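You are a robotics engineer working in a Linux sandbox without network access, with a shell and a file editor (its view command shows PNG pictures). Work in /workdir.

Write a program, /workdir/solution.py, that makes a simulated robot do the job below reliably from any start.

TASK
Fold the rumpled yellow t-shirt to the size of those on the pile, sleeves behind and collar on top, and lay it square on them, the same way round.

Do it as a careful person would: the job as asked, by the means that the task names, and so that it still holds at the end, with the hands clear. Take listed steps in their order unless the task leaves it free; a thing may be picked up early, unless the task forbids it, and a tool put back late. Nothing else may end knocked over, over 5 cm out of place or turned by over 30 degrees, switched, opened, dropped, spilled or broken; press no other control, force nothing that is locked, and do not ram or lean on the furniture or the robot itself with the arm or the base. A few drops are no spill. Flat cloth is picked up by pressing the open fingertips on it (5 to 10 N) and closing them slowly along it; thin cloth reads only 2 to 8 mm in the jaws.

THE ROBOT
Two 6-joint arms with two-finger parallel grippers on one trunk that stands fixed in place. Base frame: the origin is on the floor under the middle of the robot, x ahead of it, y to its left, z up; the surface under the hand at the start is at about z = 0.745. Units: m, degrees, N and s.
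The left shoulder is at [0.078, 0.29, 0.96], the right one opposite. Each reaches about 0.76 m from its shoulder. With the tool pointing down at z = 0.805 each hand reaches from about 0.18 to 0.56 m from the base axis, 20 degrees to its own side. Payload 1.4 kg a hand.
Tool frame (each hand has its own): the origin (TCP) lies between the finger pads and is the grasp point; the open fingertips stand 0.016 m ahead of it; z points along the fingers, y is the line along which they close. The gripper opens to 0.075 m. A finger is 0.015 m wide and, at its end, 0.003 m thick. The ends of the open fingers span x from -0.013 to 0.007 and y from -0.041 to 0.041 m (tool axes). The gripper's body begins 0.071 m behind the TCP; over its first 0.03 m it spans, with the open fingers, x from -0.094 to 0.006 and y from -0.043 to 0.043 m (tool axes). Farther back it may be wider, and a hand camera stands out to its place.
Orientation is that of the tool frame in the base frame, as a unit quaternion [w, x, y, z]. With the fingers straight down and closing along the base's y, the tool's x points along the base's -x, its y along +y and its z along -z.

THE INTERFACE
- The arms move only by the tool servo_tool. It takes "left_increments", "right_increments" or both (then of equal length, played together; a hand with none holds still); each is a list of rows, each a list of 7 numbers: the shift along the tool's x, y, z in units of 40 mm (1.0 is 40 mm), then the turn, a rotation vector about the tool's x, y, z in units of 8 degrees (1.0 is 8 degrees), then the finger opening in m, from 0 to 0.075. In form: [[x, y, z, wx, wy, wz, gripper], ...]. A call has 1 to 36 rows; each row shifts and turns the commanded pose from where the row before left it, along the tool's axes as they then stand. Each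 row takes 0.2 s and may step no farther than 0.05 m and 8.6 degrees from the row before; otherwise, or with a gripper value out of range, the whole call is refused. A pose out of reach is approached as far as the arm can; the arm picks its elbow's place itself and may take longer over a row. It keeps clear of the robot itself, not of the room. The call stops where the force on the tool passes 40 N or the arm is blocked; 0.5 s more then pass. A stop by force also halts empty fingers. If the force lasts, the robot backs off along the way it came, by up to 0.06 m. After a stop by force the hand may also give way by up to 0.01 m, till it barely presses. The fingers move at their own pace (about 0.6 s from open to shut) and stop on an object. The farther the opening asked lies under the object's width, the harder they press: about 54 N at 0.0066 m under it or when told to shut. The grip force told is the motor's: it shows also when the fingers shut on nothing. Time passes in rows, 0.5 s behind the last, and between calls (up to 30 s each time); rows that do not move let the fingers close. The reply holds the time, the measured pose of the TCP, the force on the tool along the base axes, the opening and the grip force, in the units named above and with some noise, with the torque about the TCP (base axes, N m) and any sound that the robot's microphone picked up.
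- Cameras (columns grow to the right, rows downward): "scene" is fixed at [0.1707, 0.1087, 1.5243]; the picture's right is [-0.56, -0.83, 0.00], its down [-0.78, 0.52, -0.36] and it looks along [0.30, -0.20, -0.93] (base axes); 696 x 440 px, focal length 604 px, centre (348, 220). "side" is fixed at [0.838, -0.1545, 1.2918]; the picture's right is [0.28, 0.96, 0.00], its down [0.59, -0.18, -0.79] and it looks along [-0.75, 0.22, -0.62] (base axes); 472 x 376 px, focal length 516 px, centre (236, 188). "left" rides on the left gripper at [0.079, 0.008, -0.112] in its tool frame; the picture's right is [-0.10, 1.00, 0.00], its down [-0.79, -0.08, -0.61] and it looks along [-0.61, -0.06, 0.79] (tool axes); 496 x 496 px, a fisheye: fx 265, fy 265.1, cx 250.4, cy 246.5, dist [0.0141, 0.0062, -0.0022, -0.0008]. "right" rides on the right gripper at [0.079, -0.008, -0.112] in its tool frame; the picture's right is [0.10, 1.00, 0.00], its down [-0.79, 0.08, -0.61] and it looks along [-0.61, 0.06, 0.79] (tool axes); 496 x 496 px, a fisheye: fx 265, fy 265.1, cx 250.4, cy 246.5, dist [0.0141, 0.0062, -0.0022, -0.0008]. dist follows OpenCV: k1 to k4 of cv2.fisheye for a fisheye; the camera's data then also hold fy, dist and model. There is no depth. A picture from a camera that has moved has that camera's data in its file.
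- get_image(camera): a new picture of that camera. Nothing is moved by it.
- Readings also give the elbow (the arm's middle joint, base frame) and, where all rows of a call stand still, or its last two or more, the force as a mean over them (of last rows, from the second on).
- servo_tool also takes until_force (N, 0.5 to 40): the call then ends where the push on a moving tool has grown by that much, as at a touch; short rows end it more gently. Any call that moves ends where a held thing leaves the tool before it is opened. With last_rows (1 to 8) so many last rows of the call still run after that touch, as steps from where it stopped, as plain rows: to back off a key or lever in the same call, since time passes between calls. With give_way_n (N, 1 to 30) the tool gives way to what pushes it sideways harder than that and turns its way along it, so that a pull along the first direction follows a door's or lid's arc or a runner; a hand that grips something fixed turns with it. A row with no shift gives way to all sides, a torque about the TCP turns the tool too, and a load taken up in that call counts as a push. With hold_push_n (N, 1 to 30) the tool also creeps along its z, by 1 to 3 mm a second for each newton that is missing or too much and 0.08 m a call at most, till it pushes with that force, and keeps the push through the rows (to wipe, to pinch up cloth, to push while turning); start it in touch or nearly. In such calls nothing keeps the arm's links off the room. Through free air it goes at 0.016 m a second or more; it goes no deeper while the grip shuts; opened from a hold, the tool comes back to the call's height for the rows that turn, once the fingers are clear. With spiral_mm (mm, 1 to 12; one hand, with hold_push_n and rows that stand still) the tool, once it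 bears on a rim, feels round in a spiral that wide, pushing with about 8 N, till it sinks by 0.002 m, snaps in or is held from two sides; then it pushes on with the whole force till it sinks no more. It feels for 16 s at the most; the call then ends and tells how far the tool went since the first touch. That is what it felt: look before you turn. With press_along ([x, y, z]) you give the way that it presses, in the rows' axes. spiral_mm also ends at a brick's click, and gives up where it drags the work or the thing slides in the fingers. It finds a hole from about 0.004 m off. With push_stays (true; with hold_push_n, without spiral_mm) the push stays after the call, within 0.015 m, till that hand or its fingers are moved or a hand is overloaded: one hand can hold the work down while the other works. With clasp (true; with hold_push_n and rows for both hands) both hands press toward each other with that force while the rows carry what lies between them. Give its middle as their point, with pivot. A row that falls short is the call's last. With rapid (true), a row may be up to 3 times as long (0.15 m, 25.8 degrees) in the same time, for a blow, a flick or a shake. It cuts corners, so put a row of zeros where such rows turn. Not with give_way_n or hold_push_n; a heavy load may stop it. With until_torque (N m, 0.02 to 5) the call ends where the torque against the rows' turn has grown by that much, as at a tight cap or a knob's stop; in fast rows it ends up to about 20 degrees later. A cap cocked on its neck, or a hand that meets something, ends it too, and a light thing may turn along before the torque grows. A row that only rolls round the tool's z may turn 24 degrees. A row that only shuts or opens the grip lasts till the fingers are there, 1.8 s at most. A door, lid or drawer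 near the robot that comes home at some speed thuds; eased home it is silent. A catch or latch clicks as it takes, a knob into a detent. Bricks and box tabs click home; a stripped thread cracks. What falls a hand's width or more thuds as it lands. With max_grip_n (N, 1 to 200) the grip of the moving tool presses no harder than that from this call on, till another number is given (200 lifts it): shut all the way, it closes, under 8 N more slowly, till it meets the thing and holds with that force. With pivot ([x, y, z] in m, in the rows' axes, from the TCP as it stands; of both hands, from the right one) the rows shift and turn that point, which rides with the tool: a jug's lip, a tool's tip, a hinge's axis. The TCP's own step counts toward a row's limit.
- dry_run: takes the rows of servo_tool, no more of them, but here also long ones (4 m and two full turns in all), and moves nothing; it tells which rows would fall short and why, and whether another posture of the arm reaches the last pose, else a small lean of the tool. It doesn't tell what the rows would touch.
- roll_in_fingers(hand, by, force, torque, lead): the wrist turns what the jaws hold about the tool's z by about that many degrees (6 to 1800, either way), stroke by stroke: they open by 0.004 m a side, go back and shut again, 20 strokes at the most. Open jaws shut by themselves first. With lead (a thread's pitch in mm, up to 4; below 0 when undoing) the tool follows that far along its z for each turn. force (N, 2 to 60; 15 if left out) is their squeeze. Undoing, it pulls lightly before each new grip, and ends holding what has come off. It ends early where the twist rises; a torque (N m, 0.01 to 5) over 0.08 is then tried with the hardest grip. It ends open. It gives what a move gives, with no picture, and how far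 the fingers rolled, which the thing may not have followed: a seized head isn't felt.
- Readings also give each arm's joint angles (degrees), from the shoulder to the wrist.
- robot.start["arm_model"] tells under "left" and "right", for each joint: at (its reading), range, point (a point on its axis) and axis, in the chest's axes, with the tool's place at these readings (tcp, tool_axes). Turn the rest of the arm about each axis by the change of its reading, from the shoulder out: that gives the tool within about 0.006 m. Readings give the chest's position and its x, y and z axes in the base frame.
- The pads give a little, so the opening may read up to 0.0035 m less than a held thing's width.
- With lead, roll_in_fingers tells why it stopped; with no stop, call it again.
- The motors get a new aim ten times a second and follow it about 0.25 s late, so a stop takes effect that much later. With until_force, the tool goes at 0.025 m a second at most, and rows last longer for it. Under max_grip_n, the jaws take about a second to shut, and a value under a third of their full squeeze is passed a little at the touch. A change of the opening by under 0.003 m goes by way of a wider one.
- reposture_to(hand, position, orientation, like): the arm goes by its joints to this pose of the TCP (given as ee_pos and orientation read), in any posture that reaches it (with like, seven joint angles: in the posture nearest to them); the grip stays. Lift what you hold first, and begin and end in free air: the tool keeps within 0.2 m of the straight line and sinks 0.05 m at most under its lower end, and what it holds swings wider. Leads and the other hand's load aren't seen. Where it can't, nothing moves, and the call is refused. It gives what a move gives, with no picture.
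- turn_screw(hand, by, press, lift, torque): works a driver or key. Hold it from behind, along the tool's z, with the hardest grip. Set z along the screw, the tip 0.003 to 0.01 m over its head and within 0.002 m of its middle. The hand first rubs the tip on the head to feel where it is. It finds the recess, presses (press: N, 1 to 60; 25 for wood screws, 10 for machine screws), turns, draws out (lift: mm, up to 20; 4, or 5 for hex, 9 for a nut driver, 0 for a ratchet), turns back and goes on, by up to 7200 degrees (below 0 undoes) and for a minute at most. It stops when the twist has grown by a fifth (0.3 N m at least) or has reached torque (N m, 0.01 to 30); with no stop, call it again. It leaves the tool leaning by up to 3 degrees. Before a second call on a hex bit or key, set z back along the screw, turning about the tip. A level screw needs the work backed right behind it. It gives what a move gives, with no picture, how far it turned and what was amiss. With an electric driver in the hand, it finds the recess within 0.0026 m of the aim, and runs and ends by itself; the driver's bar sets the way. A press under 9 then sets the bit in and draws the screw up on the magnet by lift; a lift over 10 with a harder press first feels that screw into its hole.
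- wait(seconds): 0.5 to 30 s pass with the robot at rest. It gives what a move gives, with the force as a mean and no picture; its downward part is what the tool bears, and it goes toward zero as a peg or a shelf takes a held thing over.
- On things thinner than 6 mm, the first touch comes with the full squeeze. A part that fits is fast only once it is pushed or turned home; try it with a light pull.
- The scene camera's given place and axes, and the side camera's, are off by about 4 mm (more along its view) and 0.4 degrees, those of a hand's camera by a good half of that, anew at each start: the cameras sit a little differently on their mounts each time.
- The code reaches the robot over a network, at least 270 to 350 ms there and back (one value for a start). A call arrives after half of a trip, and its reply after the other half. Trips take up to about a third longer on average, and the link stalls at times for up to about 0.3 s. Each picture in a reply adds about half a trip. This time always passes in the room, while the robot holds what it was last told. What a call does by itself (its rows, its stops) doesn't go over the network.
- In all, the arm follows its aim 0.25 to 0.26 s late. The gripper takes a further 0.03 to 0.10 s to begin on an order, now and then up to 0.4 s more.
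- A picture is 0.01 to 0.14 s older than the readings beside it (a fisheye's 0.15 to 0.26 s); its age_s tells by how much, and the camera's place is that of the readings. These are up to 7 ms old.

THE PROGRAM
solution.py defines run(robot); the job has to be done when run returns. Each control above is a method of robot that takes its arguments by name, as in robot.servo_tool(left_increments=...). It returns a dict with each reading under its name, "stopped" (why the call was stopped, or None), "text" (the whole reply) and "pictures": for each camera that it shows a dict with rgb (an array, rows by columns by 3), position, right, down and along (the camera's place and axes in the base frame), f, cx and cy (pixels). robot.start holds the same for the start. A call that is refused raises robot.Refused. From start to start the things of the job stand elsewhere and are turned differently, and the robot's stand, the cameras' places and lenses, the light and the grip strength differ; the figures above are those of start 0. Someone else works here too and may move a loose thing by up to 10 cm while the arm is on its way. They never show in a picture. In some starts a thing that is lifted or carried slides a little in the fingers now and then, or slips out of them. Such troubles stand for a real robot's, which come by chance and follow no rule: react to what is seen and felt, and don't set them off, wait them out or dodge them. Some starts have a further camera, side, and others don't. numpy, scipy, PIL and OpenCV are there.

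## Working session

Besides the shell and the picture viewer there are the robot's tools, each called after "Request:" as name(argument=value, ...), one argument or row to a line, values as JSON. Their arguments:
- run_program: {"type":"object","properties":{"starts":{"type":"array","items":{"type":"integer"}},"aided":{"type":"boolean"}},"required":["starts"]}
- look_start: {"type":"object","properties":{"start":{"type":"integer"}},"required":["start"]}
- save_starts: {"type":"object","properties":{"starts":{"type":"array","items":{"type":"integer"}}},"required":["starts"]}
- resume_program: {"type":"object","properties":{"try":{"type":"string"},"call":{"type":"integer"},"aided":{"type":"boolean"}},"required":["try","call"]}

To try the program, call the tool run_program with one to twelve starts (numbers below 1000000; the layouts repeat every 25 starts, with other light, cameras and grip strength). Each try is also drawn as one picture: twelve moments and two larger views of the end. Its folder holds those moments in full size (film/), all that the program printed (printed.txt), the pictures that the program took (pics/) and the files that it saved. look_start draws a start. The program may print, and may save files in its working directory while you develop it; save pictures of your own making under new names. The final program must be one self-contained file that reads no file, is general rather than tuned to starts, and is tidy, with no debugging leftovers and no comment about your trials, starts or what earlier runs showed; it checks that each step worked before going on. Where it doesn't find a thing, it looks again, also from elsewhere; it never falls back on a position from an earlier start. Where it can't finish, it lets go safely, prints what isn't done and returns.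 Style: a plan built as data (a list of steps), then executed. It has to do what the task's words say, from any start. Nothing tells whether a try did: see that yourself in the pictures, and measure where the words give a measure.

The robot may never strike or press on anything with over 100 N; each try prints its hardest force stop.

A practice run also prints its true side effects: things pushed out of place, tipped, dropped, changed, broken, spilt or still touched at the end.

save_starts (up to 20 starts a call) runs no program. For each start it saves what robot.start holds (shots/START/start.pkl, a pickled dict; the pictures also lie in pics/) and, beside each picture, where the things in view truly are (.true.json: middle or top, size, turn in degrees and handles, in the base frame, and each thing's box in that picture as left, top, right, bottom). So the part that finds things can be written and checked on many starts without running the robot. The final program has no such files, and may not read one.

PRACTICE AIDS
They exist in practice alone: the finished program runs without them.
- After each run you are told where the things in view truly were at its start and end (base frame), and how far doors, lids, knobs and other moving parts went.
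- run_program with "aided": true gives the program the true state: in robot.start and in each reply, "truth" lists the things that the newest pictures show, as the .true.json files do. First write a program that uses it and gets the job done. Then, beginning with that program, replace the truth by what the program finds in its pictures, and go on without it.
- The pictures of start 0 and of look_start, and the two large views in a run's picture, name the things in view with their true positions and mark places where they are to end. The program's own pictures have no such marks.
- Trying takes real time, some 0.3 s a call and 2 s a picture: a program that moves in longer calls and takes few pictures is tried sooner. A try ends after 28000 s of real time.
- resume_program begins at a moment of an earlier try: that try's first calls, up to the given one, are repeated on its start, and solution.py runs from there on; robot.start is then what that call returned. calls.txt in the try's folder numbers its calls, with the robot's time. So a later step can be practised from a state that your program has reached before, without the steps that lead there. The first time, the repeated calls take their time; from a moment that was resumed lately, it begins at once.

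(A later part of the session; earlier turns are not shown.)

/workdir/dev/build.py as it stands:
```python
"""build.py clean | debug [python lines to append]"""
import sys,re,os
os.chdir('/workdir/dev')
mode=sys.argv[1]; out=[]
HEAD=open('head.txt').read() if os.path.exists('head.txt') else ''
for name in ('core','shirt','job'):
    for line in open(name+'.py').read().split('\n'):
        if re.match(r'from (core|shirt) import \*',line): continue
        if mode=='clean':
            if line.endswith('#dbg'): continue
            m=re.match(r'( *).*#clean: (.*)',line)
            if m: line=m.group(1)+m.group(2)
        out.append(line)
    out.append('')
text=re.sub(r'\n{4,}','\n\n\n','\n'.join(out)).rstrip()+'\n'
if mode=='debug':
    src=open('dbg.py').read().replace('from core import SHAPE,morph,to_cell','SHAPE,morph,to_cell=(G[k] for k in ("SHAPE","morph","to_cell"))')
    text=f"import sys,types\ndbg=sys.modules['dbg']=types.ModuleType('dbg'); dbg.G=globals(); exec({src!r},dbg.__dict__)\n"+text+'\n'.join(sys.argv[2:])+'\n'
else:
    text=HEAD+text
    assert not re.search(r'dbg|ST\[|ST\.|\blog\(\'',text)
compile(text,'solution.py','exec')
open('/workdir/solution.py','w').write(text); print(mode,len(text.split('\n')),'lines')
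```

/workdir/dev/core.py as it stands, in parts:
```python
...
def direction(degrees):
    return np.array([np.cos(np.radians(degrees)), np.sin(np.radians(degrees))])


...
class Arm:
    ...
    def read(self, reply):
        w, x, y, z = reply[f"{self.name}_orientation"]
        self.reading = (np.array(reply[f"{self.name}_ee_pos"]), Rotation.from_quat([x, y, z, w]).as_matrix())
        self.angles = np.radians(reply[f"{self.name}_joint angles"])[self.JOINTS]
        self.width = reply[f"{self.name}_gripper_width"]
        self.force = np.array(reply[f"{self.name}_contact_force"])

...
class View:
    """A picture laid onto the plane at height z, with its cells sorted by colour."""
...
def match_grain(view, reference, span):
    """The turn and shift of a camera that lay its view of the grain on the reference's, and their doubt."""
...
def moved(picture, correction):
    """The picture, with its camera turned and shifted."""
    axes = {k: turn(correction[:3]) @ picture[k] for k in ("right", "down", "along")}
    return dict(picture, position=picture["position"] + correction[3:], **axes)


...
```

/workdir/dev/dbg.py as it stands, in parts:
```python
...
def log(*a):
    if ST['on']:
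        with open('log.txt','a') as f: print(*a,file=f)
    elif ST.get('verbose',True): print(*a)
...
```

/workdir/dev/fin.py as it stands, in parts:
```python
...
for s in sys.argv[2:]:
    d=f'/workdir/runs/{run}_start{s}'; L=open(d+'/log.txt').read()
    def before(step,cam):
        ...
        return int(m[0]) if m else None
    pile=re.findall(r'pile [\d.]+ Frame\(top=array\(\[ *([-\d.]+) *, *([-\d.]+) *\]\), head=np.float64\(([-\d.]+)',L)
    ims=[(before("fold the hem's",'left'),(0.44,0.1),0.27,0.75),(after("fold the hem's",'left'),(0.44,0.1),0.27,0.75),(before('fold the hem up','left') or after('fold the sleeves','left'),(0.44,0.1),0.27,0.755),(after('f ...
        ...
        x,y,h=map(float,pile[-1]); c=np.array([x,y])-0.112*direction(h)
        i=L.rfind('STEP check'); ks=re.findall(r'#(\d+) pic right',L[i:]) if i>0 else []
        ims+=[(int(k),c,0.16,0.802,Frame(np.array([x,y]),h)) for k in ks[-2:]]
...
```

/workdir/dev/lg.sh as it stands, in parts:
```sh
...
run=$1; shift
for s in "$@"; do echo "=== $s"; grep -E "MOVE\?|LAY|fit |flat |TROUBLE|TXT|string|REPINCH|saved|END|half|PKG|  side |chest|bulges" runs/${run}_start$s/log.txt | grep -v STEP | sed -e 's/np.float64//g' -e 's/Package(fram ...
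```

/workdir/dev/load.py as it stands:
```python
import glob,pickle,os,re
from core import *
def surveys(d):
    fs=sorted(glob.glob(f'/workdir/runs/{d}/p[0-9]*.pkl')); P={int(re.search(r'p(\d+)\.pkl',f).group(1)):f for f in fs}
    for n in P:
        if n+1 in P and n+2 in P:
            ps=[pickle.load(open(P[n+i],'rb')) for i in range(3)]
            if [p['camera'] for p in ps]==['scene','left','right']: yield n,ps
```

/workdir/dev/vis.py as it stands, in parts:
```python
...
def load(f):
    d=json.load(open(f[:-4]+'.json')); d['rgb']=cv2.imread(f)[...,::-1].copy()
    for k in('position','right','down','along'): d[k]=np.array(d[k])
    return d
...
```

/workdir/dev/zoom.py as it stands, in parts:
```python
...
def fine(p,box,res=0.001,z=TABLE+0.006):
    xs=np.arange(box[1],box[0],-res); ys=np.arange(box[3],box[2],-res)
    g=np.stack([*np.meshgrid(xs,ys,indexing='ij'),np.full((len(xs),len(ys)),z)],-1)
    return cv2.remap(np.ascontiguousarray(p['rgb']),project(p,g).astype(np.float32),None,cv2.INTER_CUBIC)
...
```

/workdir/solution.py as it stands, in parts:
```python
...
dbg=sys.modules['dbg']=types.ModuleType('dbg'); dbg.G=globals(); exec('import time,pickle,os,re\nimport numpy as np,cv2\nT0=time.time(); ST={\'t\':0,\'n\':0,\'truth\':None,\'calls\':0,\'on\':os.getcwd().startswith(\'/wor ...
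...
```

View /workdir/pics/v.jpg

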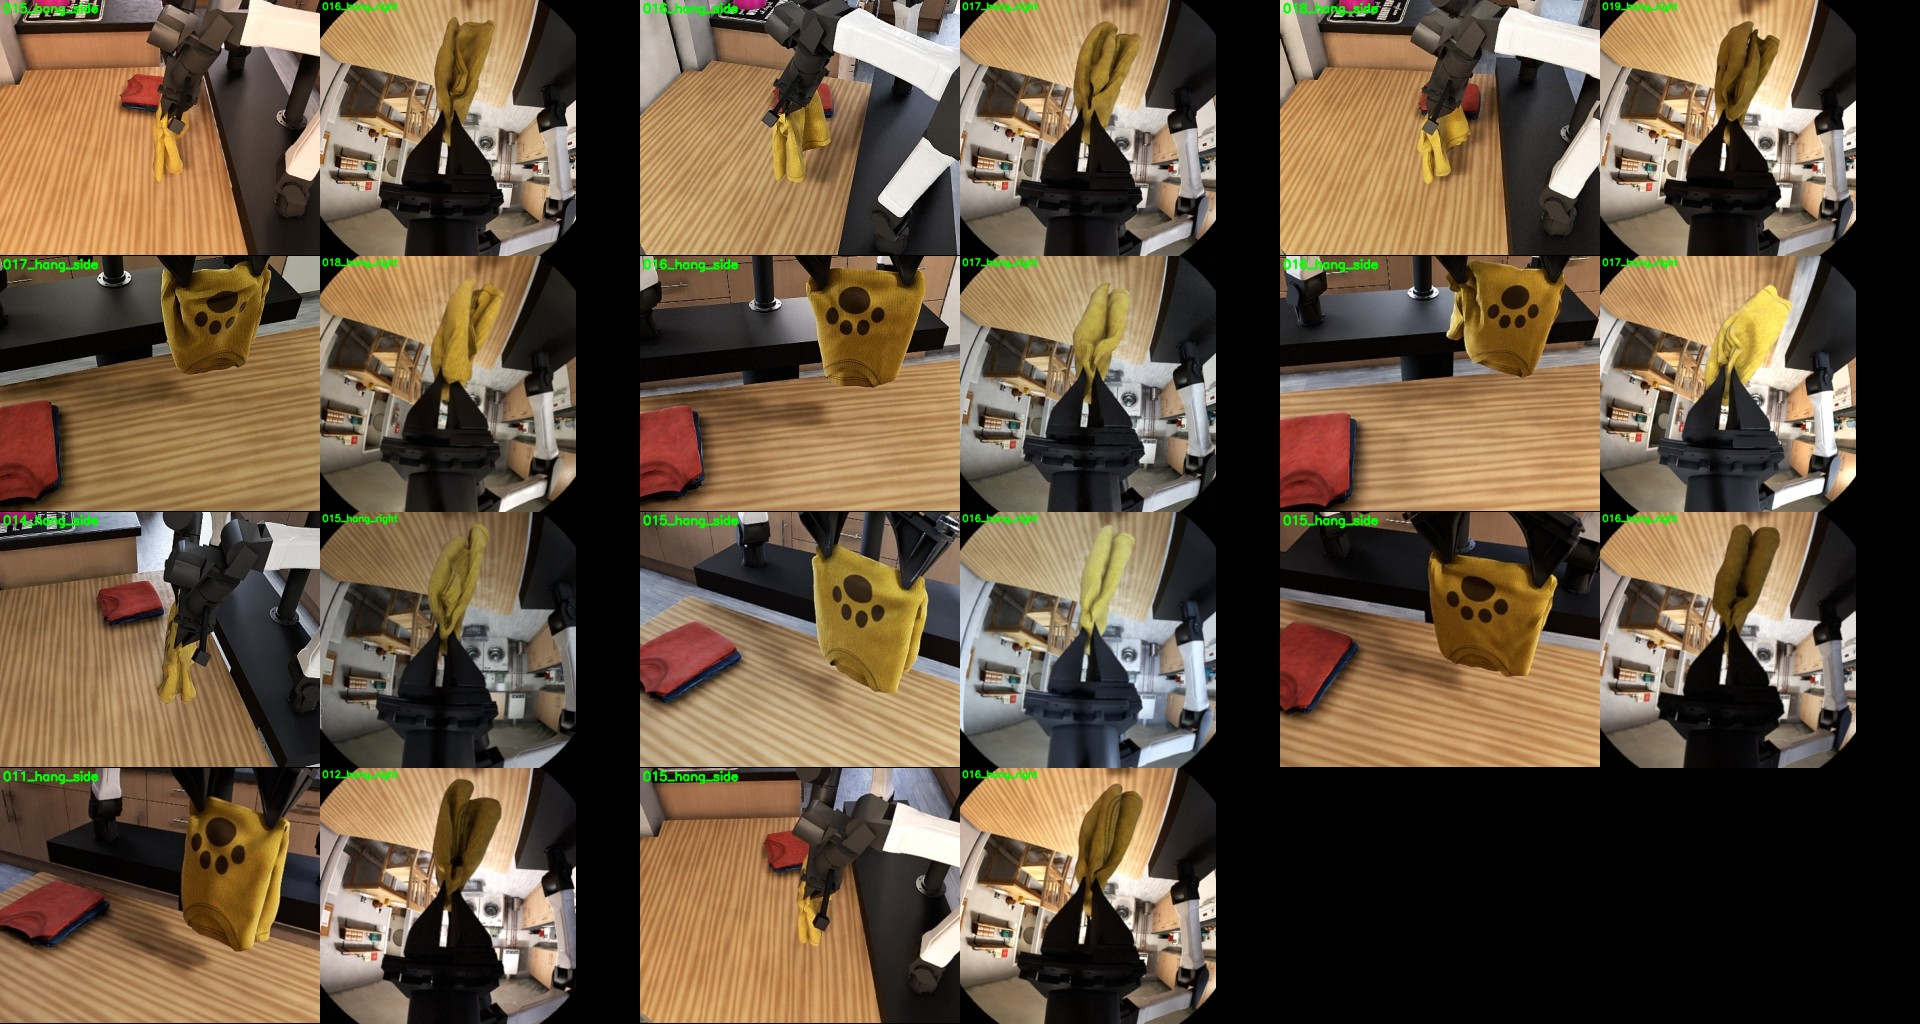

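```bash
cd /workdir/dev; cat zoom.py; cat > hm.py <<'E'
"""hm.py run start...: height map of the stacked shirt from the two end views"""
import sys,pickle,re
from job import *
from zoom import fine
import dbg; dbg.ST['verbose']=False
run=sys.argv[1]; out=[]
for s in sys.argv[2:]:
    d=f'/workdir/runs/{run}_start{s}'; L=open(d+'/log.txt').read()
    i=L.find('STEP check'); ks=re.findall(r'#(\d+) pic right',L[i:])[:2]
    x,y,h=map(float,re.findall(r'pile [\d.]+ Frame\(top=array\(\[ *([-\d.]+) *, *([-\d.]+) *\]\), head=np.float64\(([-\d.]+)',L[:i])[-1]); c=np.array([x,y])-0.112*direction(h)
    grain=View(pickle.load(open(d+'/p002.pkl','rb'))['picture']).grain()
    P=[pickle.load(open(f'{d}/p{int(k):03d}.pkl','rb')) for k in ks]; pics=[]
    for p in P:
        f=match_grain(View(p['picture']),grain,1.4); pics.append(moved(p['picture'],f[0]) if f else p['picture'])
    box=(c[0]-.15,c[0]+.15,c[1]-.15,c[1]+.15); zs=np.arange(0.76,0.845,0.0015); sc=[]
    for z in zs:
        a,b=[np.log(fine(p,box,0.001,z).astype(np.float32).sum(-1)+20) for p in pics]
        a,b=[cv2.GaussianBlur(v,(0,0),1.0)-cv2.GaussianBlur(v,(0,0),4) for v in (a,b)]
        G=lambda v,s=7:cv2.GaussianBlur(v,(0,0),s)
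        a,b=[v/np.sqrt(G(v*v,4)+1e-5) for v in (a,b)]
        sc.append(G(a*b))
    sc=np.array(sc); H=zs[sc.argmax(0)]
    im=cv2.applyColorMap(np.clip((H-0.787)/0.048*255,0,255).astype(np.uint8),cv2.COLORMAP_TURBO)
    im[sc.max(0)<0.2]=0
    rgb=fine(pics[0],box,0.001,0.81)[...,::-1].copy()
    cv2.putText(rgb,f"{s} top {P[1]['truth']['top_z']}",(3,14),0,0.5,(0,255,0),1)
    out.append(np.hstack([rgb,im]))
out+=[np.zeros_like(out[0])]*(-len(out)%3)
cv2.imwrite('/workdir/pics/v.jpg',np.vstack([np.hstack(out[i:i+3]) for i in range(0,len(out),3)]))
E
python3 hm.py 031 150 151 152 153 154 155 156 157 158 159 160
```

```text
"""zoom.py run:start:k ... : fine top views (1 mm) of survey k, from each camera"""
import sys,core
from job import *
from load import surveys
def fine(p,box,res=0.001,z=TABLE+0.006):
    xs=np.arange(box[1],box[0],-res); ys=np.arange(box[3],box[2],-res)
    g=np.stack([*np.meshgrid(xs,ys,indexing='ij'),np.full((len(xs),len(ys)),z)],-1)
    return cv2.remap(np.ascontiguousarray(p['rgb']),project(p,g).astype(np.float32),None,cv2.INTER_CUBIC)
if __name__=='__main__':
  rows=[]
  for a in sys.argv[1:]:
    r,s,k=a.split(':'); ps=list(surveys(f'{r}_start{s}'))[int(k)-2][1]
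    rows.append(np.hstack([fine(p['picture'],(0.24,0.6,-0.09,0.46)) for p in ps]))
  cv2.imwrite('/workdir/pics/v.jpg',np.vstack(rows)[...,::-1],[1,92])Traceback (most recent call last):
  File "/workdir/dev/hm.py", line 29, in <module>
    cv2.imwrite('/workdir/pics/v.jpg',np.vstack([np.hstack(out[i:i+3]) for i in range(0,len(out),3)]))
                                                 ~~~~~~~~~^^^^^^^^^^^^
    return _nx.concatenate(arrs, 1, dtype=dtype, casting=casting)
           ~~~~~~~~~~~~~~~^^^^^^^^^^^^^^^^^^^^^^^^^^^^^^^^^^^^^^^
ValueError: all the input array dimensions except for the concatenation axis must match exactly, but along dimension 0, the array at index 0 has size 300 and the array at index 1 has size 301
```

View /workdir/pics/v.jpg

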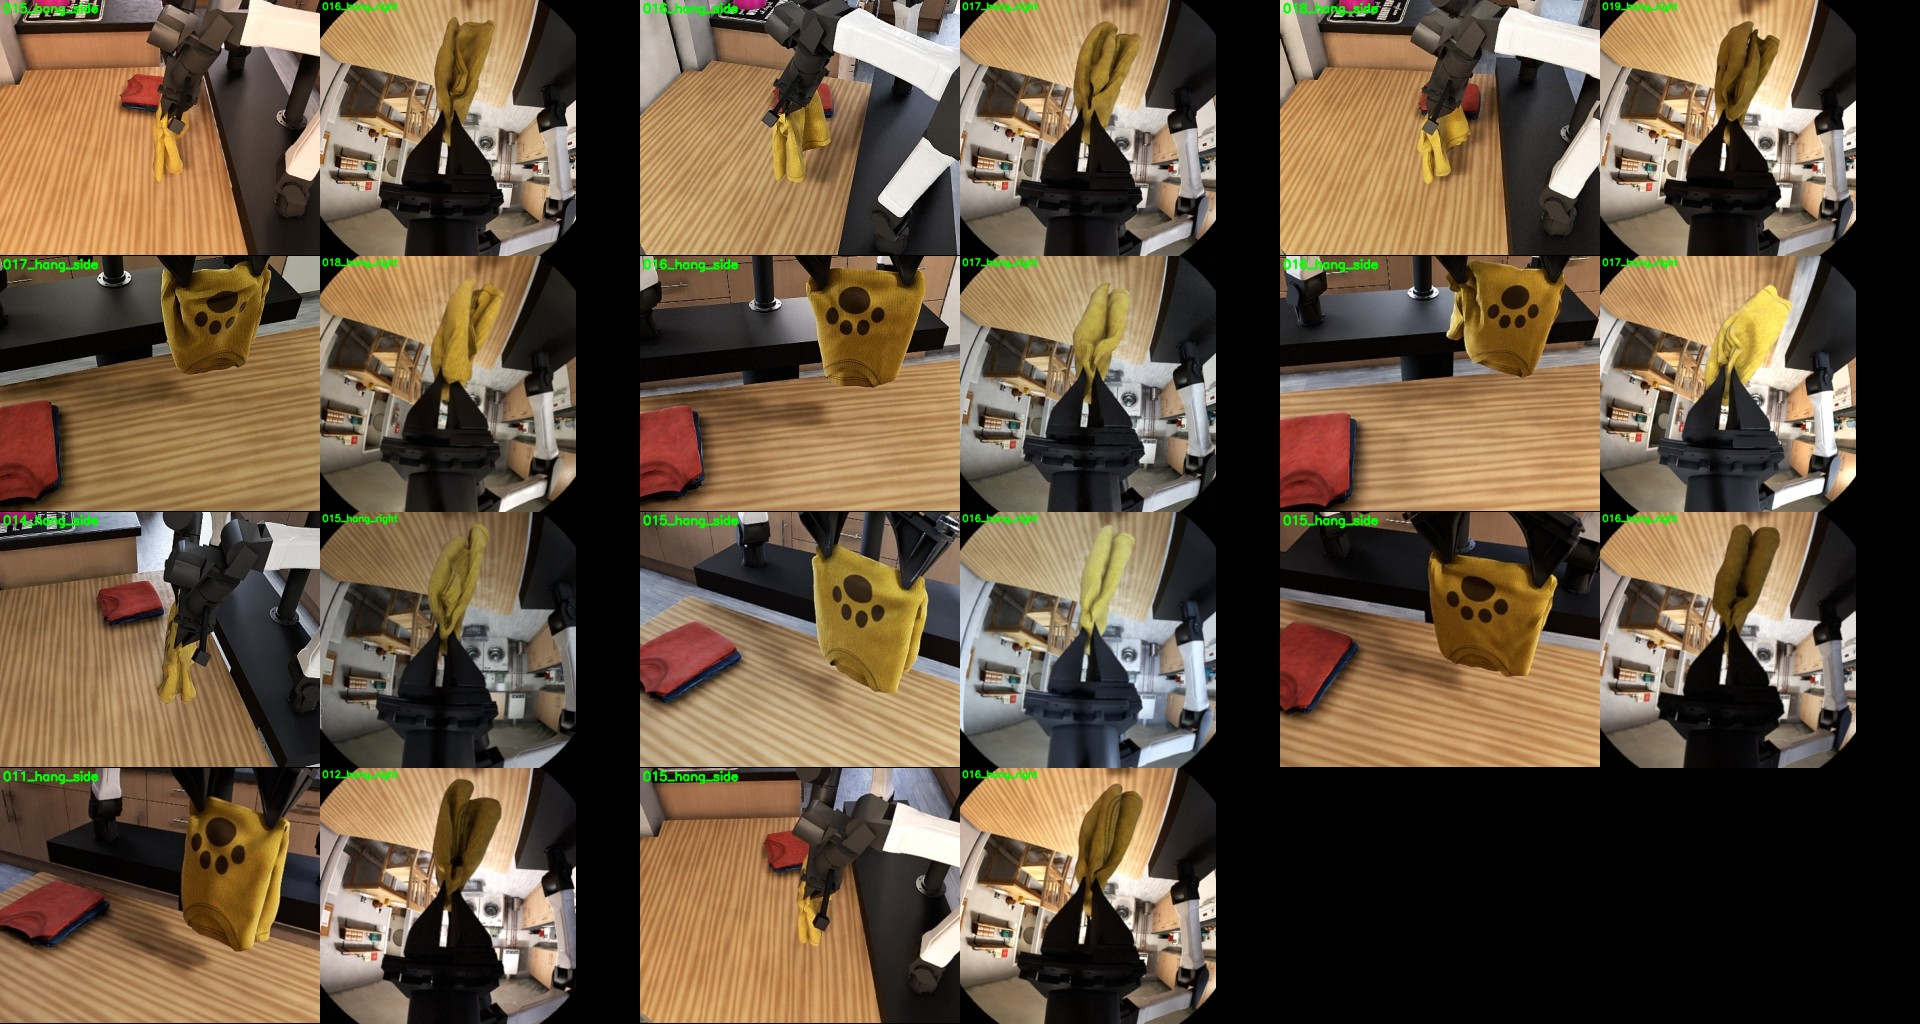

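```bash
cd /workdir/dev; sed -i 's/out.append(np.hstack(\[rgb,im\]))/out.append(np.hstack([rgb[:300,:300],im[:300,:300]]))/' hm.py; python3 hm.py 031 150 151 152 153 154 155 156 157 158 159 160
```

```text
(no output)
```

View /workdir/pics/v.jpg

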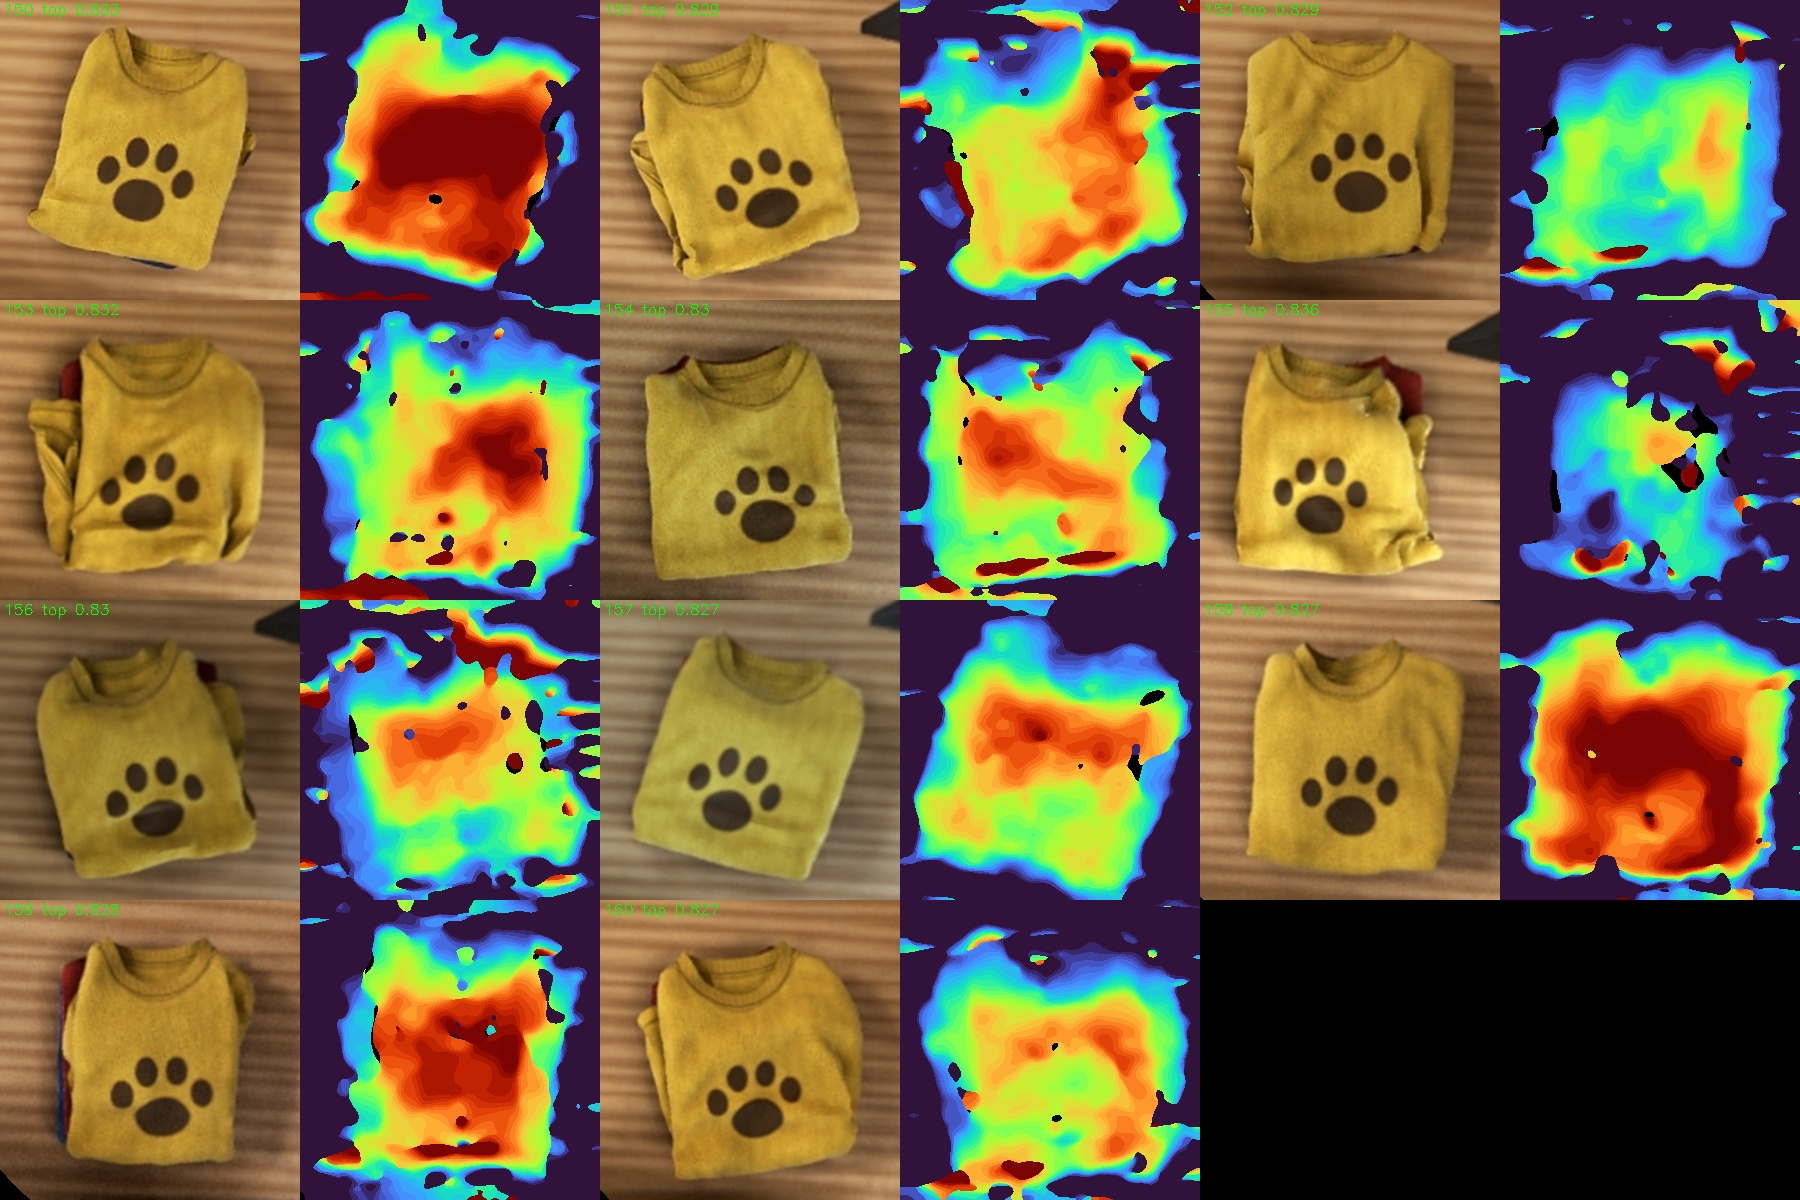

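```bash
cd /workdir/dev; wc -l core.py shirt.py job.py dbg.py build.py; cat core.py
```

```text
  468 core.py
  289 shirt.py
  693 job.py
   75 dbg.py
   23 build.py
 1548 total
from dataclasses import dataclass, replace
from itertools import combinations

import cv2
import numpy as np
from scipy import ndimage
from scipy.optimize import least_squares, minimize
from scipy.spatial.transform import Rotation
from dbg import log, save, keep, ST  #dbg

HANDS = ("left", "right")
TABLE = 0.745               # height of the table top
TIP = 0.016                 # the fingertips stand this far ahead of the TCP
TOUCH = TABLE + TIP         # height of the TCP when the fingertips touch the table
UP = np.array([0.0, 0.0, 1.0])


# ---------------------------------------------------------------- geometry

def unit(v):
    return np.asarray(v, float) / (np.linalg.norm(v) + 1e-12)


def across(v):
    """The plane vector v, turned a quarter to the left."""
    return np.array([-v[1], v[0]])


def heading(v):
    return float(np.degrees(np.arctan2(v[1], v[0])))


def direction(degrees):
    return np.array([np.cos(np.radians(degrees)), np.sin(np.radians(degrees))])


def wrap(degrees, period=360.0):
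    return (degrees + period / 2) % period - period / 2


def at(xy, z):
    return np.array([xy[0], xy[1], z], float)


def turn(rotvec):
    return cv2.Rodrigues(np.asarray(rotvec, float))[0]


def turn_between(a, b):
    """The rotation vector, in base axes, that takes orientation a to b."""
    return Rotation.from_matrix(b @ a.T).as_rotvec()


def slope_of(function, steps):
    """The function's Jacobian, by differences over such steps."""
    return lambda x: np.array([(function(x + e) - function(x - e)) / (2 * e.sum()) for e in np.diag(steps)]).T


def tool(head=0.0, pitch=0.0, roll=0.0):
    """Fingers down, rolled about themselves, then pitched toward the heading."""
    angles = Rotation.from_euler("ZYZ", [head, -pitch, roll], degrees=True)
    return angles.as_matrix() @ np.diag([-1.0, 1.0, -1.0])


# ---------------------------------------------------------------- arms

class Arm:
    """One arm's kinematics, and how far its true pose lies from its readings."""

    JOINTS = [0, 1, 3, 4, 5, 6]
    MARGIN = np.radians([3, 3, 21, 2.5, 3, 4])
    # Spread of the unknown errors: joints, base tilt and shift, camera mount turn and shift.
    SPREAD = np.r_[[0.04] * 6, [0.006] * 2, [0.005] * 3, [0.004] * 3, [0.002] * 3]

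    def __init__(self, name, start):
        model, chest = start["arm_model"][name], np.array([0.0, 0.0, 0.96])
        self.name = name
        self.zero = np.radians(model["at"])[self.JOINTS]
        limits = np.radians(model["range"])[self.JOINTS]
        self.low, self.high = limits[:, 0] + self.MARGIN, limits[:, 1] - self.MARGIN
        self.points = np.array(model["point"])[self.JOINTS] + chest
        self.axes = np.array([unit(a) for a in np.array(model["axis"])[self.JOINTS]])
        self.tcp = np.array(model["tcp"]) + chest
        self.frame = Rotation.from_matrix(np.array(model["tool_axes"]).T).as_matrix()
        self.base = self.points[0, :2]
        self.errors, self.doubt = np.zeros(len(self.SPREAD)), np.diag(self.SPREAD ** 2)
        self.read(start)
        self.take_reading_as_command()
        self.grip = 0.075 if self.width > 0.02 else 0.0

    def read(self, reply):
        w, x, y, z = reply[f"{self.name}_orientation"]
        self.reading = (np.array(reply[f"{self.name}_ee_pos"]), Rotation.from_quat([x, y, z, w]).as_matrix())
        self.angles = np.radians(reply[f"{self.name}_joint angles"])[self.JOINTS]
        self.width = reply[f"{self.name}_gripper_width"]
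        self.force = np.array(reply[f"{self.name}_contact_force"])

    def take_reading_as_command(self):
        self.command, self.goal = self.reading, self.angles.copy()

    def chain(self, q):
        """Position and axes of the tool, and points and axes of the joints, by the plain model."""
        rot, shift, points, axes = np.eye(3), np.zeros(3), [], []
        for point, axis, angle in zip(self.points, self.axes, q - self.zero):
            points.append(rot @ point + shift)
            axes.append(rot @ axis)
            rot = rot @ turn(axis * angle)
            shift = points[-1] - rot @ point
        return rot @ self.tcp + shift, rot @ self.frame, np.array(points), np.array(axes)

    def true_chain(self, q):
        p, r, points, axes = self.chain(q + self.errors[:6])
        tilt = turn([*self.errors[6:8], 0.0])
        shift = self.points[0] - tilt @ self.points[0] + self.errors[8:11]
        return tilt @ p + shift, tilt @ r, points @ tilt.T + shift, axes @ tilt.T

    def pose(self):
        return self.true_chain(self.angles)[:2]

    def aim(self):
        return self.true_chain(self.goal)[:2]

    def bearing(self, p):
        return heading(np.asarray(p)[:2] - self.base)

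    def reach(self, p):
        return float(np.linalg.norm(np.asarray(p)[:2] - self.base))

    def solve(self, p, r, q=None, rounds=25):
        """Joint readings that bring the tool to p, turned as nearly like r as the joints allow."""
        q = np.clip(self.goal if q is None else q, self.low, self.high)
        for _ in range(rounds):
            here, frame, points, axes = self.true_chain(q)
            weigh = np.diag([0.03, 0.012, 0.02]) @ frame.T
            miss = np.r_[p - here, weigh @ turn_between(frame, r)]
            jac = np.vstack([np.cross(axes, here - points).T, weigh @ axes.T])
            free = np.ones(6, bool)
            for _ in range(3):
                j = jac * free
                step = np.linalg.solve(j.T @ j + 2e-5 * np.eye(6), j.T @ miss)
                stuck = (q <= self.low) & (step < 0) | (q >= self.high) & (step > 0)
                if not stuck.any():
                    break
                free &= ~stuck
            q = np.clip(q + step * min(1.0, 0.3 / (np.abs(step).max() + 1e-9)), self.low, self.high)
            if np.abs(step).max() < 5e-4:
                break
        return q

    def posture(self, p, r):
        """As solve, but starting from the posture that points the arm at p."""
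        bearing = self.bearing(p)
        along = r[:, 2] @ at(direction(bearing), 0.0)
        level = tool(bearing, np.degrees(np.arctan2(along, -r[2, 2])))
        roll = np.arctan2(r[:, 0] @ level[:, 1], r[:, 0] @ level[:, 0])
        q = self.solve(p, level, np.array([np.radians(bearing) * self.axes[0][2], 0.6, 1.7, 0.7, 1.57, 0.0]), 12)
        q[5] += roll * np.sign(self.axes[5] @ self.frame[:, 2])
        return self.solve(p, r, q, 30)

    def true_camera(self, picture):
        """The hand camera's picture with its true place and axes."""
        (p0, r0), (p, r) = self.reading, self.pose()
        rot = r @ turn(self.errors[11:14]) @ r0.T
        place = p + r @ (r0.T @ (picture["position"] - p0) + self.errors[14:17])
        return dict(picture, position=place, **{k: rot @ picture[k] for k in ("right", "down", "along")})

    def learn(self, place, correction, doubt):
        """Take in that the camera, thought to be at place, was found turned and shifted."""
        _, r, points, axes = self.true_chain(self.angles)
        eye = np.eye(3)

        def about(axis, point):
            return np.r_[axis, np.cross(axis, place - point)]

        def along(axis):
            return np.r_[0.0, 0.0, 0.0, axis]

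        effect = np.array([about(a, p) for a, p in zip(axes, points)] + [about(a, points[0]) for a in eye[:2]]
                          + [along(a) for a in eye] + [about(a, place) for a in r.T] + [along(a) for a in r.T]).T
        expected = effect @ self.doubt @ effect.T + doubt
        surprise = correction @ np.linalg.solve(expected, correction)
        log('learn', self.name, np.degrees(correction[:3]).round(1), (correction[3:] * 1000).round(), round(surprise, 1))  #dbg
        if surprise > 45:
            return False
        gain = self.doubt @ effect.T @ np.linalg.inv(expected)
        self.errors = self.errors + gain @ correction
        self.doubt = self.doubt - gain @ effect @ self.doubt
        return True


class Trouble(Exception):
    """A step went wrong; the hands may still hold something."""


@dataclass
class To:
    """Where one hand is to be at the end of a leg; what is None stays as it is."""
    p: object = None
    r: object = None
    grip: object = None


@dataclass
class Leg:
    """One straight piece of a movement of one hand or both."""
    hands: dict
    step: float = 0.04      # metres a row at most
    rows: int = 1           # rows at least


class Body:
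    """Both arms: turns legs into rows, plays them and takes pictures."""

    def __init__(self, robot):
        self.robot = robot
        self.arms = {h: Arm(h, robot.start) for h in HANDS}
        self.time = robot.start["time_s"]
        self.adrift = set()

    def _postures(self, legs, hands):
        """For every row: each hand's joint angles and grip."""
        now = {h: (self.arms[h].goal, self.arms[h].grip) for h in hands}
        for leg in legs:
            tracks, count = {}, leg.rows
            for h in hands:
                arm, (q, grip), to = self.arms[h], now[h], leg.hands.get(h, To())
                p, r = arm.true_chain(q)[:2]
                last = q
                if to.p is not None or to.r is not None:
                    last = arm.posture(p if to.p is None else np.asarray(to.p, float), r if to.r is None else to.r)
                end, frame = arm.true_chain(last)[:2]
                angle = max(np.linalg.norm(turn_between(r, frame)), abs(last - q)[4:].max())
                tracks[h] = (p, end, q, last, grip, grip if to.grip is None else to.grip)
                count = max(count, int(np.ceil(np.linalg.norm(end - p) / leg.step)),
                            int(np.ceil(np.degrees(angle) / max(8.0, 200 * leg.step))))
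            for share in np.arange(1, count + 1) / count:
                for h, (p, end, q, last, grip, last_grip) in tracks.items():
                    between = q + share * (last - q)
                    frame = self.arms[h].true_chain(between)[1]
                    now[h] = (self.arms[h].solve(p + share * (end - p), frame, between), grip + share * (last_grip - grip))
                yield dict(now)

    def _rows(self, legs):
        """For every row and hand: the seven numbers, the pose then commanded, and the joint angles."""
        hands = [h for h in HANDS if any(h in leg.hands for leg in legs)]
        pose = {h: self.arms[h].command for h in hands}
        rows = []
        for posture in self._postures(legs, hands):
            ends = {h: self.arms[h].chain(posture[h][0])[:2] for h in hands}
            swing = {h: turn_between(pose[h][1], ends[h][1]) for h in hands}
            parts = int(max(max(np.linalg.norm(ends[h][0] - pose[h][0]) / 0.148,
                                np.degrees(np.linalg.norm(swing[h])) / 25.5) for h in hands)) + 1
            shift = {h: (ends[h][0] - pose[h][0]) / parts for h in hands}
            for _ in range(parts):
                rows.append({})
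                for h in hands:
                    p, r = pose[h]
                    numbers = [*(r.T @ shift[h] / 0.04), *(np.degrees(r.T @ swing[h]) / parts / 8),
                               min(max(posture[h][1], 0.0), 0.075)]
                    pose[h] = (p + shift[h], turn(swing[h] / parts) @ r)
                    rows[-1][h] = ([float(v) for v in numbers], pose[h], posture[h][0])
        return rows

    @staticmethod
    def _increments(rows):
        return {f"{h}_increments": [row[h][0] for row in rows] for h in rows[0]}

    def falling_short(self, *legs):
        """The hands that would not get through these legs, for the trunk or the other arm."""
        rows = self._rows(legs)
        text = self.robot.dry_run(**self._increments(rows[:36]))["text"]
        ST['calls'] += 1; log(f"#{ST['calls']} dry", len(rows), text[:400].replace('\n', ' / ') if 'fall short' in text else 'ok')  #dbg
        return [h for h in HANDS if f"{h} hand would fall short" in text]

    def move(self, *legs):
        """Play the legs in as few calls as may be."""
        rows = self._rows(legs)
        for first in range(0, len(rows), 36):
            batch = rows[first:first + 36]
            increments = self._increments(batch)
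            steps = np.vstack(list(increments.values()))
            rapid = np.linalg.norm(steps[:, :3], axis=1).max() > 1.24 or np.linalg.norm(steps[:, 3:6], axis=1).max() > 1.07
            reply = self.robot.servo_tool(**increments, rapid=bool(rapid))
            self._read(reply)
            for h, (numbers, command, goal) in batch[-1].items():
                self.arms[h].command, self.arms[h].goal, self.arms[h].grip = command, goal, numbers[6]
            keep(self, reply, batch)  #dbg
            if reply["stopped"] or "out of reach" in reply["text"]:
                for h in batch[-1]:
                    self.arms[h].take_reading_as_command()
                    self.adrift.add(h)
                raise Trouble(reply["stopped"] or "a pose was out of reach")

    def _read(self, reply):
        self.time = reply["time_s"]
        for arm in self.arms.values():
            arm.read(reply)

    def settle(self):
        """After a call that was cut short the commanded pose is unknown: set it anew, in free air."""
        for h in sorted(self.adrift):
            arm = self.arms[h]
            arm.take_reading_as_command()
            x, y, z, w = Rotation.from_matrix(arm.command[1]).as_quat().tolist()
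            try:
                self._read(self.robot.reposture_to(hand=h, position=arm.command[0].tolist(), orientation=[w, x, y, z]))
                ST['calls'] += 1; log(f"#{ST['calls']} reposture", h, ((arm.reading[0] - arm.command[0]) * 1000).round())  #dbg
            except self.robot.Refused as refusal:
                print(f"The {h} hand's pose was not set anew: {refusal}")
        self.adrift.clear()

    def picture(self, camera):
        reply = self.robot.get_image(camera=camera)
        picture = reply["pictures"][camera]
        picture = self.arms[camera].true_camera(picture) if camera in self.arms else picture
        keep(self, reply, picture=picture, camera=camera)  #dbg
        return picture


# ---------------------------------------------------------------- the table seen from above

CELL = 0.002                        # metres a cell of the map
CORNER = np.array([0.86, 0.62])     # x and y of the map's first cell; rows run to -x, columns to -y
SHAPE = (380, 570)


def to_cell(xy):
    """Column and row on the map."""
    return ((CORNER - np.asarray(xy)[..., :2]) / CELL)[..., ::-1]


def to_table(cell):
    return CORNER - np.asarray(cell, float)[..., ::-1] * CELL


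def cells_of(mask):
    """Table places of a mask's cells."""
    return CORNER - np.argwhere(mask) * CELL


def sample(image, cells):
    cells = np.asarray(cells, np.float32)
    flat = cells.reshape(-1, cells.shape[-2], 2)
    return cv2.remap(image, flat, None, cv2.INTER_LINEAR).reshape(cells.shape[:-1])


def disc(radius):
    size = 2 * int(round(radius / CELL)) + 1
    return cv2.getStructuringElement(cv2.MORPH_ELLIPSE, (size, size))


def morph(mask, operation, radius):
    return cv2.morphologyEx(mask.astype(np.uint8), operation, disc(radius)) > 0


def largest(mask):
    labels, count = ndimage.label(mask)
    return labels == 1 + np.argmax(np.bincount(labels.ravel())[1:]) if count else mask


def project(picture, points):
    """Pixel places of points in the base frame."""
    axes = np.array([picture["right"], picture["down"], picture["along"]])
    x, y, z = np.moveaxis((points - picture["position"]) @ axes.T, -1, 0)
    if picture.get("model") == "fisheye":
        off = np.hypot(x, y) + 1e-9
        angle = np.arctan2(off, z)
        bent = angle * np.polyval([*picture["dist"][::-1], 1.0], angle ** 2)
        scale = np.where(angle < 1.05, bent / off, 1e4)
    else:
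        scale = 1 / np.maximum(z, 1e-4)
    return np.stack([picture["cx"] + picture["f"] * x * scale,
                     picture["cy"] + picture.get("fy", picture["f"]) * y * scale], -1)


class View:
    """A picture laid onto the plane at height z, with its cells sorted by colour."""

    def __init__(self, picture, z=TABLE):
        self.picture, self.z = picture, z
        grid = to_table(np.stack(np.meshgrid(np.arange(SHAPE[1]), np.arange(SHAPE[0])), -1))
        grid = np.dstack([grid, np.full(SHAPE, z)])
        pixels = project(picture, grid).astype(np.float32)
        self.rgb = cv2.remap(np.ascontiguousarray(picture["rgb"]), pixels, None, cv2.INTER_LINEAR)
        inside = ((pixels > 1) & (pixels < np.array(picture["rgb"].shape[1::-1]) - 2)).all(-1)
        rays = np.linalg.norm(grid - picture["position"], axis=-1)
        self.blur = rays ** 2 / (picture["position"][2] - z) / picture["f"]     # metres a pixel, at worst
        red, green, blue = np.moveaxis(cv2.GaussianBlur(self.rgb.astype(np.float32), (0, 0), 0.8) + 8, -1, 0)
        warm, golden = np.log(red / green), np.log(green / blue)
        tint = golden - 1.5 * warm
        woody = inside & (red > 70) & (warm > 0.05) & (warm < 0.55) & (golden > 0.2) & (abs(tint) < 0.32)
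        woody = woody if woody.any() else np.ones(SHAPE, bool)
        tint -= np.median(tint[woody])
        self.light = np.log(red + green + blue)
        self.yellow = inside & (tint > 0.24) & (golden > 0.35) & (red > 36)
        self.wood = (inside & (abs(tint) < 0.17) & (golden > 0.6 * np.median(golden[woody]))
                     & (red > 0.4 * np.median(red[woody])))
        self.red = inside & (warm > 0.62) & (tint < -0.6) & (red > 45)
        self.blue = inside & (warm < -0.05) & (golden < -0.15)
        self.brown = inside & ~self.yellow & (warm > 0.05) & (golden > 0.12) & (red < 0.62 * np.median(red[woody]))
        self.inside = inside

    def grain(self):
        """The wood's grain at even contrast, and where it is seen."""
        seen = morph(morph(self.wood, cv2.MORPH_CLOSE, CELL), cv2.MORPH_ERODE, 0.006).astype(np.float32)

        def smooth(image, sigma):
            return cv2.GaussianBlur(image * seen, (0, 0), sigma) / (cv2.GaussianBlur(seen, (0, 0), sigma) + 1e-3)

        detail = smooth(self.light, 1.0) - smooth(self.light, 5.0)
        return detail / np.sqrt(smooth(detail ** 2, 10.0) + 1e-4) * seen, seen > 0


def match_grain(view, reference, span):
    """The turn and shift of a camera that lay its view of the grain on the reference's, and their doubt."""
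    (grain, seen), (wanted, known) = view.grain(), reference
    usable = np.argwhere(seen & known & (view.blur < 0.005))
    if len(usable) < 3000:
        return None
    rows, columns = usable[np.random.default_rng(0).choice(len(usable), 4000)].T
    place, values = view.picture["position"], grain[rows, columns]
    rays = np.c_[to_table(np.c_[columns, rows]), np.full(len(rows), TABLE)] - place
    pivot = place + 0.13 * view.picture["along"]

    def found(rot, shift, count=None):
        origin = (pivot + (place - pivot) @ np.swapaxes(rot, -1, -2) + shift)[..., None, :]
        turned = rays[:count] @ np.swapaxes(rot, -1, -2)
        return sample(wanted, to_cell(origin + turned * (TABLE - origin[..., 2:]) / turned[..., 2:]))

    def misfit(x):
        return np.r_[found(turn(x[:3]), x[3:]) - values, x[3:] / 0.006]

    ticks = np.radians(np.arange(-span, span + 0.01, 0.7))
    turns = np.stack(np.meshgrid(ticks, ticks, ticks), -1).reshape(-1, 3)
    scores = np.concatenate([found(Rotation.from_rotvec(part).as_matrix(), 0.0, 500) @ values[:500]
                             for part in np.array_split(turns, len(turns) // 1000 + 1)])
    guesses = []
    for guess in turns[np.argsort(-scores)[:300]]:
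        if len(guesses) < 8 and all(np.linalg.norm(guess - other) > np.radians(1.5) for other in guesses):
            guesses.append(guess)
    fits = [least_squares(misfit, np.r_[guess, 0, 0, 0], slope_of(misfit, [2e-3] * 3 + [1e-3] * 3),
                          x_scale=[1, 1, 1, 0.4, 0.4, 0.4], max_nfev=20) for guess in guesses]
    best = min(fits, key=lambda fit: fit.cost)
    agreement = np.corrcoef(found(turn(best.x[:3]), best.x[3:]), values)[0, 1]
    log('   grain', round(agreement, 2), len(usable), np.degrees(best.x[:3]).round(1), (best.x[3:] * 1000).round())  #dbg
    if not agreement > 0.72:
        return None
    to_camera = np.eye(6)
    to_camera[3:, :3] = np.cross(np.eye(3), place - pivot).T
    doubt = np.linalg.inv(best.jac.T @ best.jac) * 4 + np.diag(np.r_[[0.0022] * 3, [0.0013] * 3] ** 2)
    return to_camera @ best.x, to_camera @ doubt @ to_camera.T


def moved(picture, correction):
    """The picture, with its camera turned and shifted."""
    axes = {k: turn(correction[:3]) @ picture[k] for k in ("right", "down", "along")}
    return dict(picture, position=picture["position"] + correction[3:], **axes)


def shirt_mask(views):
    """Cells that some view shows yellow and hardly any shows as bare table."""
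    votes, against = np.zeros(SHAPE), np.zeros(SHAPE)
    for view in views:
        weight = 1 / np.maximum(view.blur, 0.0015) ** 2
        votes += weight * view.yellow
        against += weight * (view.wood | view.brown | view.red | view.blue)
    mask = morph(votes > 2.0 * against, cv2.MORPH_OPEN, 0.004)
    return ndimage.binary_fill_holes(largest(morph(mask, cv2.MORPH_CLOSE, 0.004)))
```

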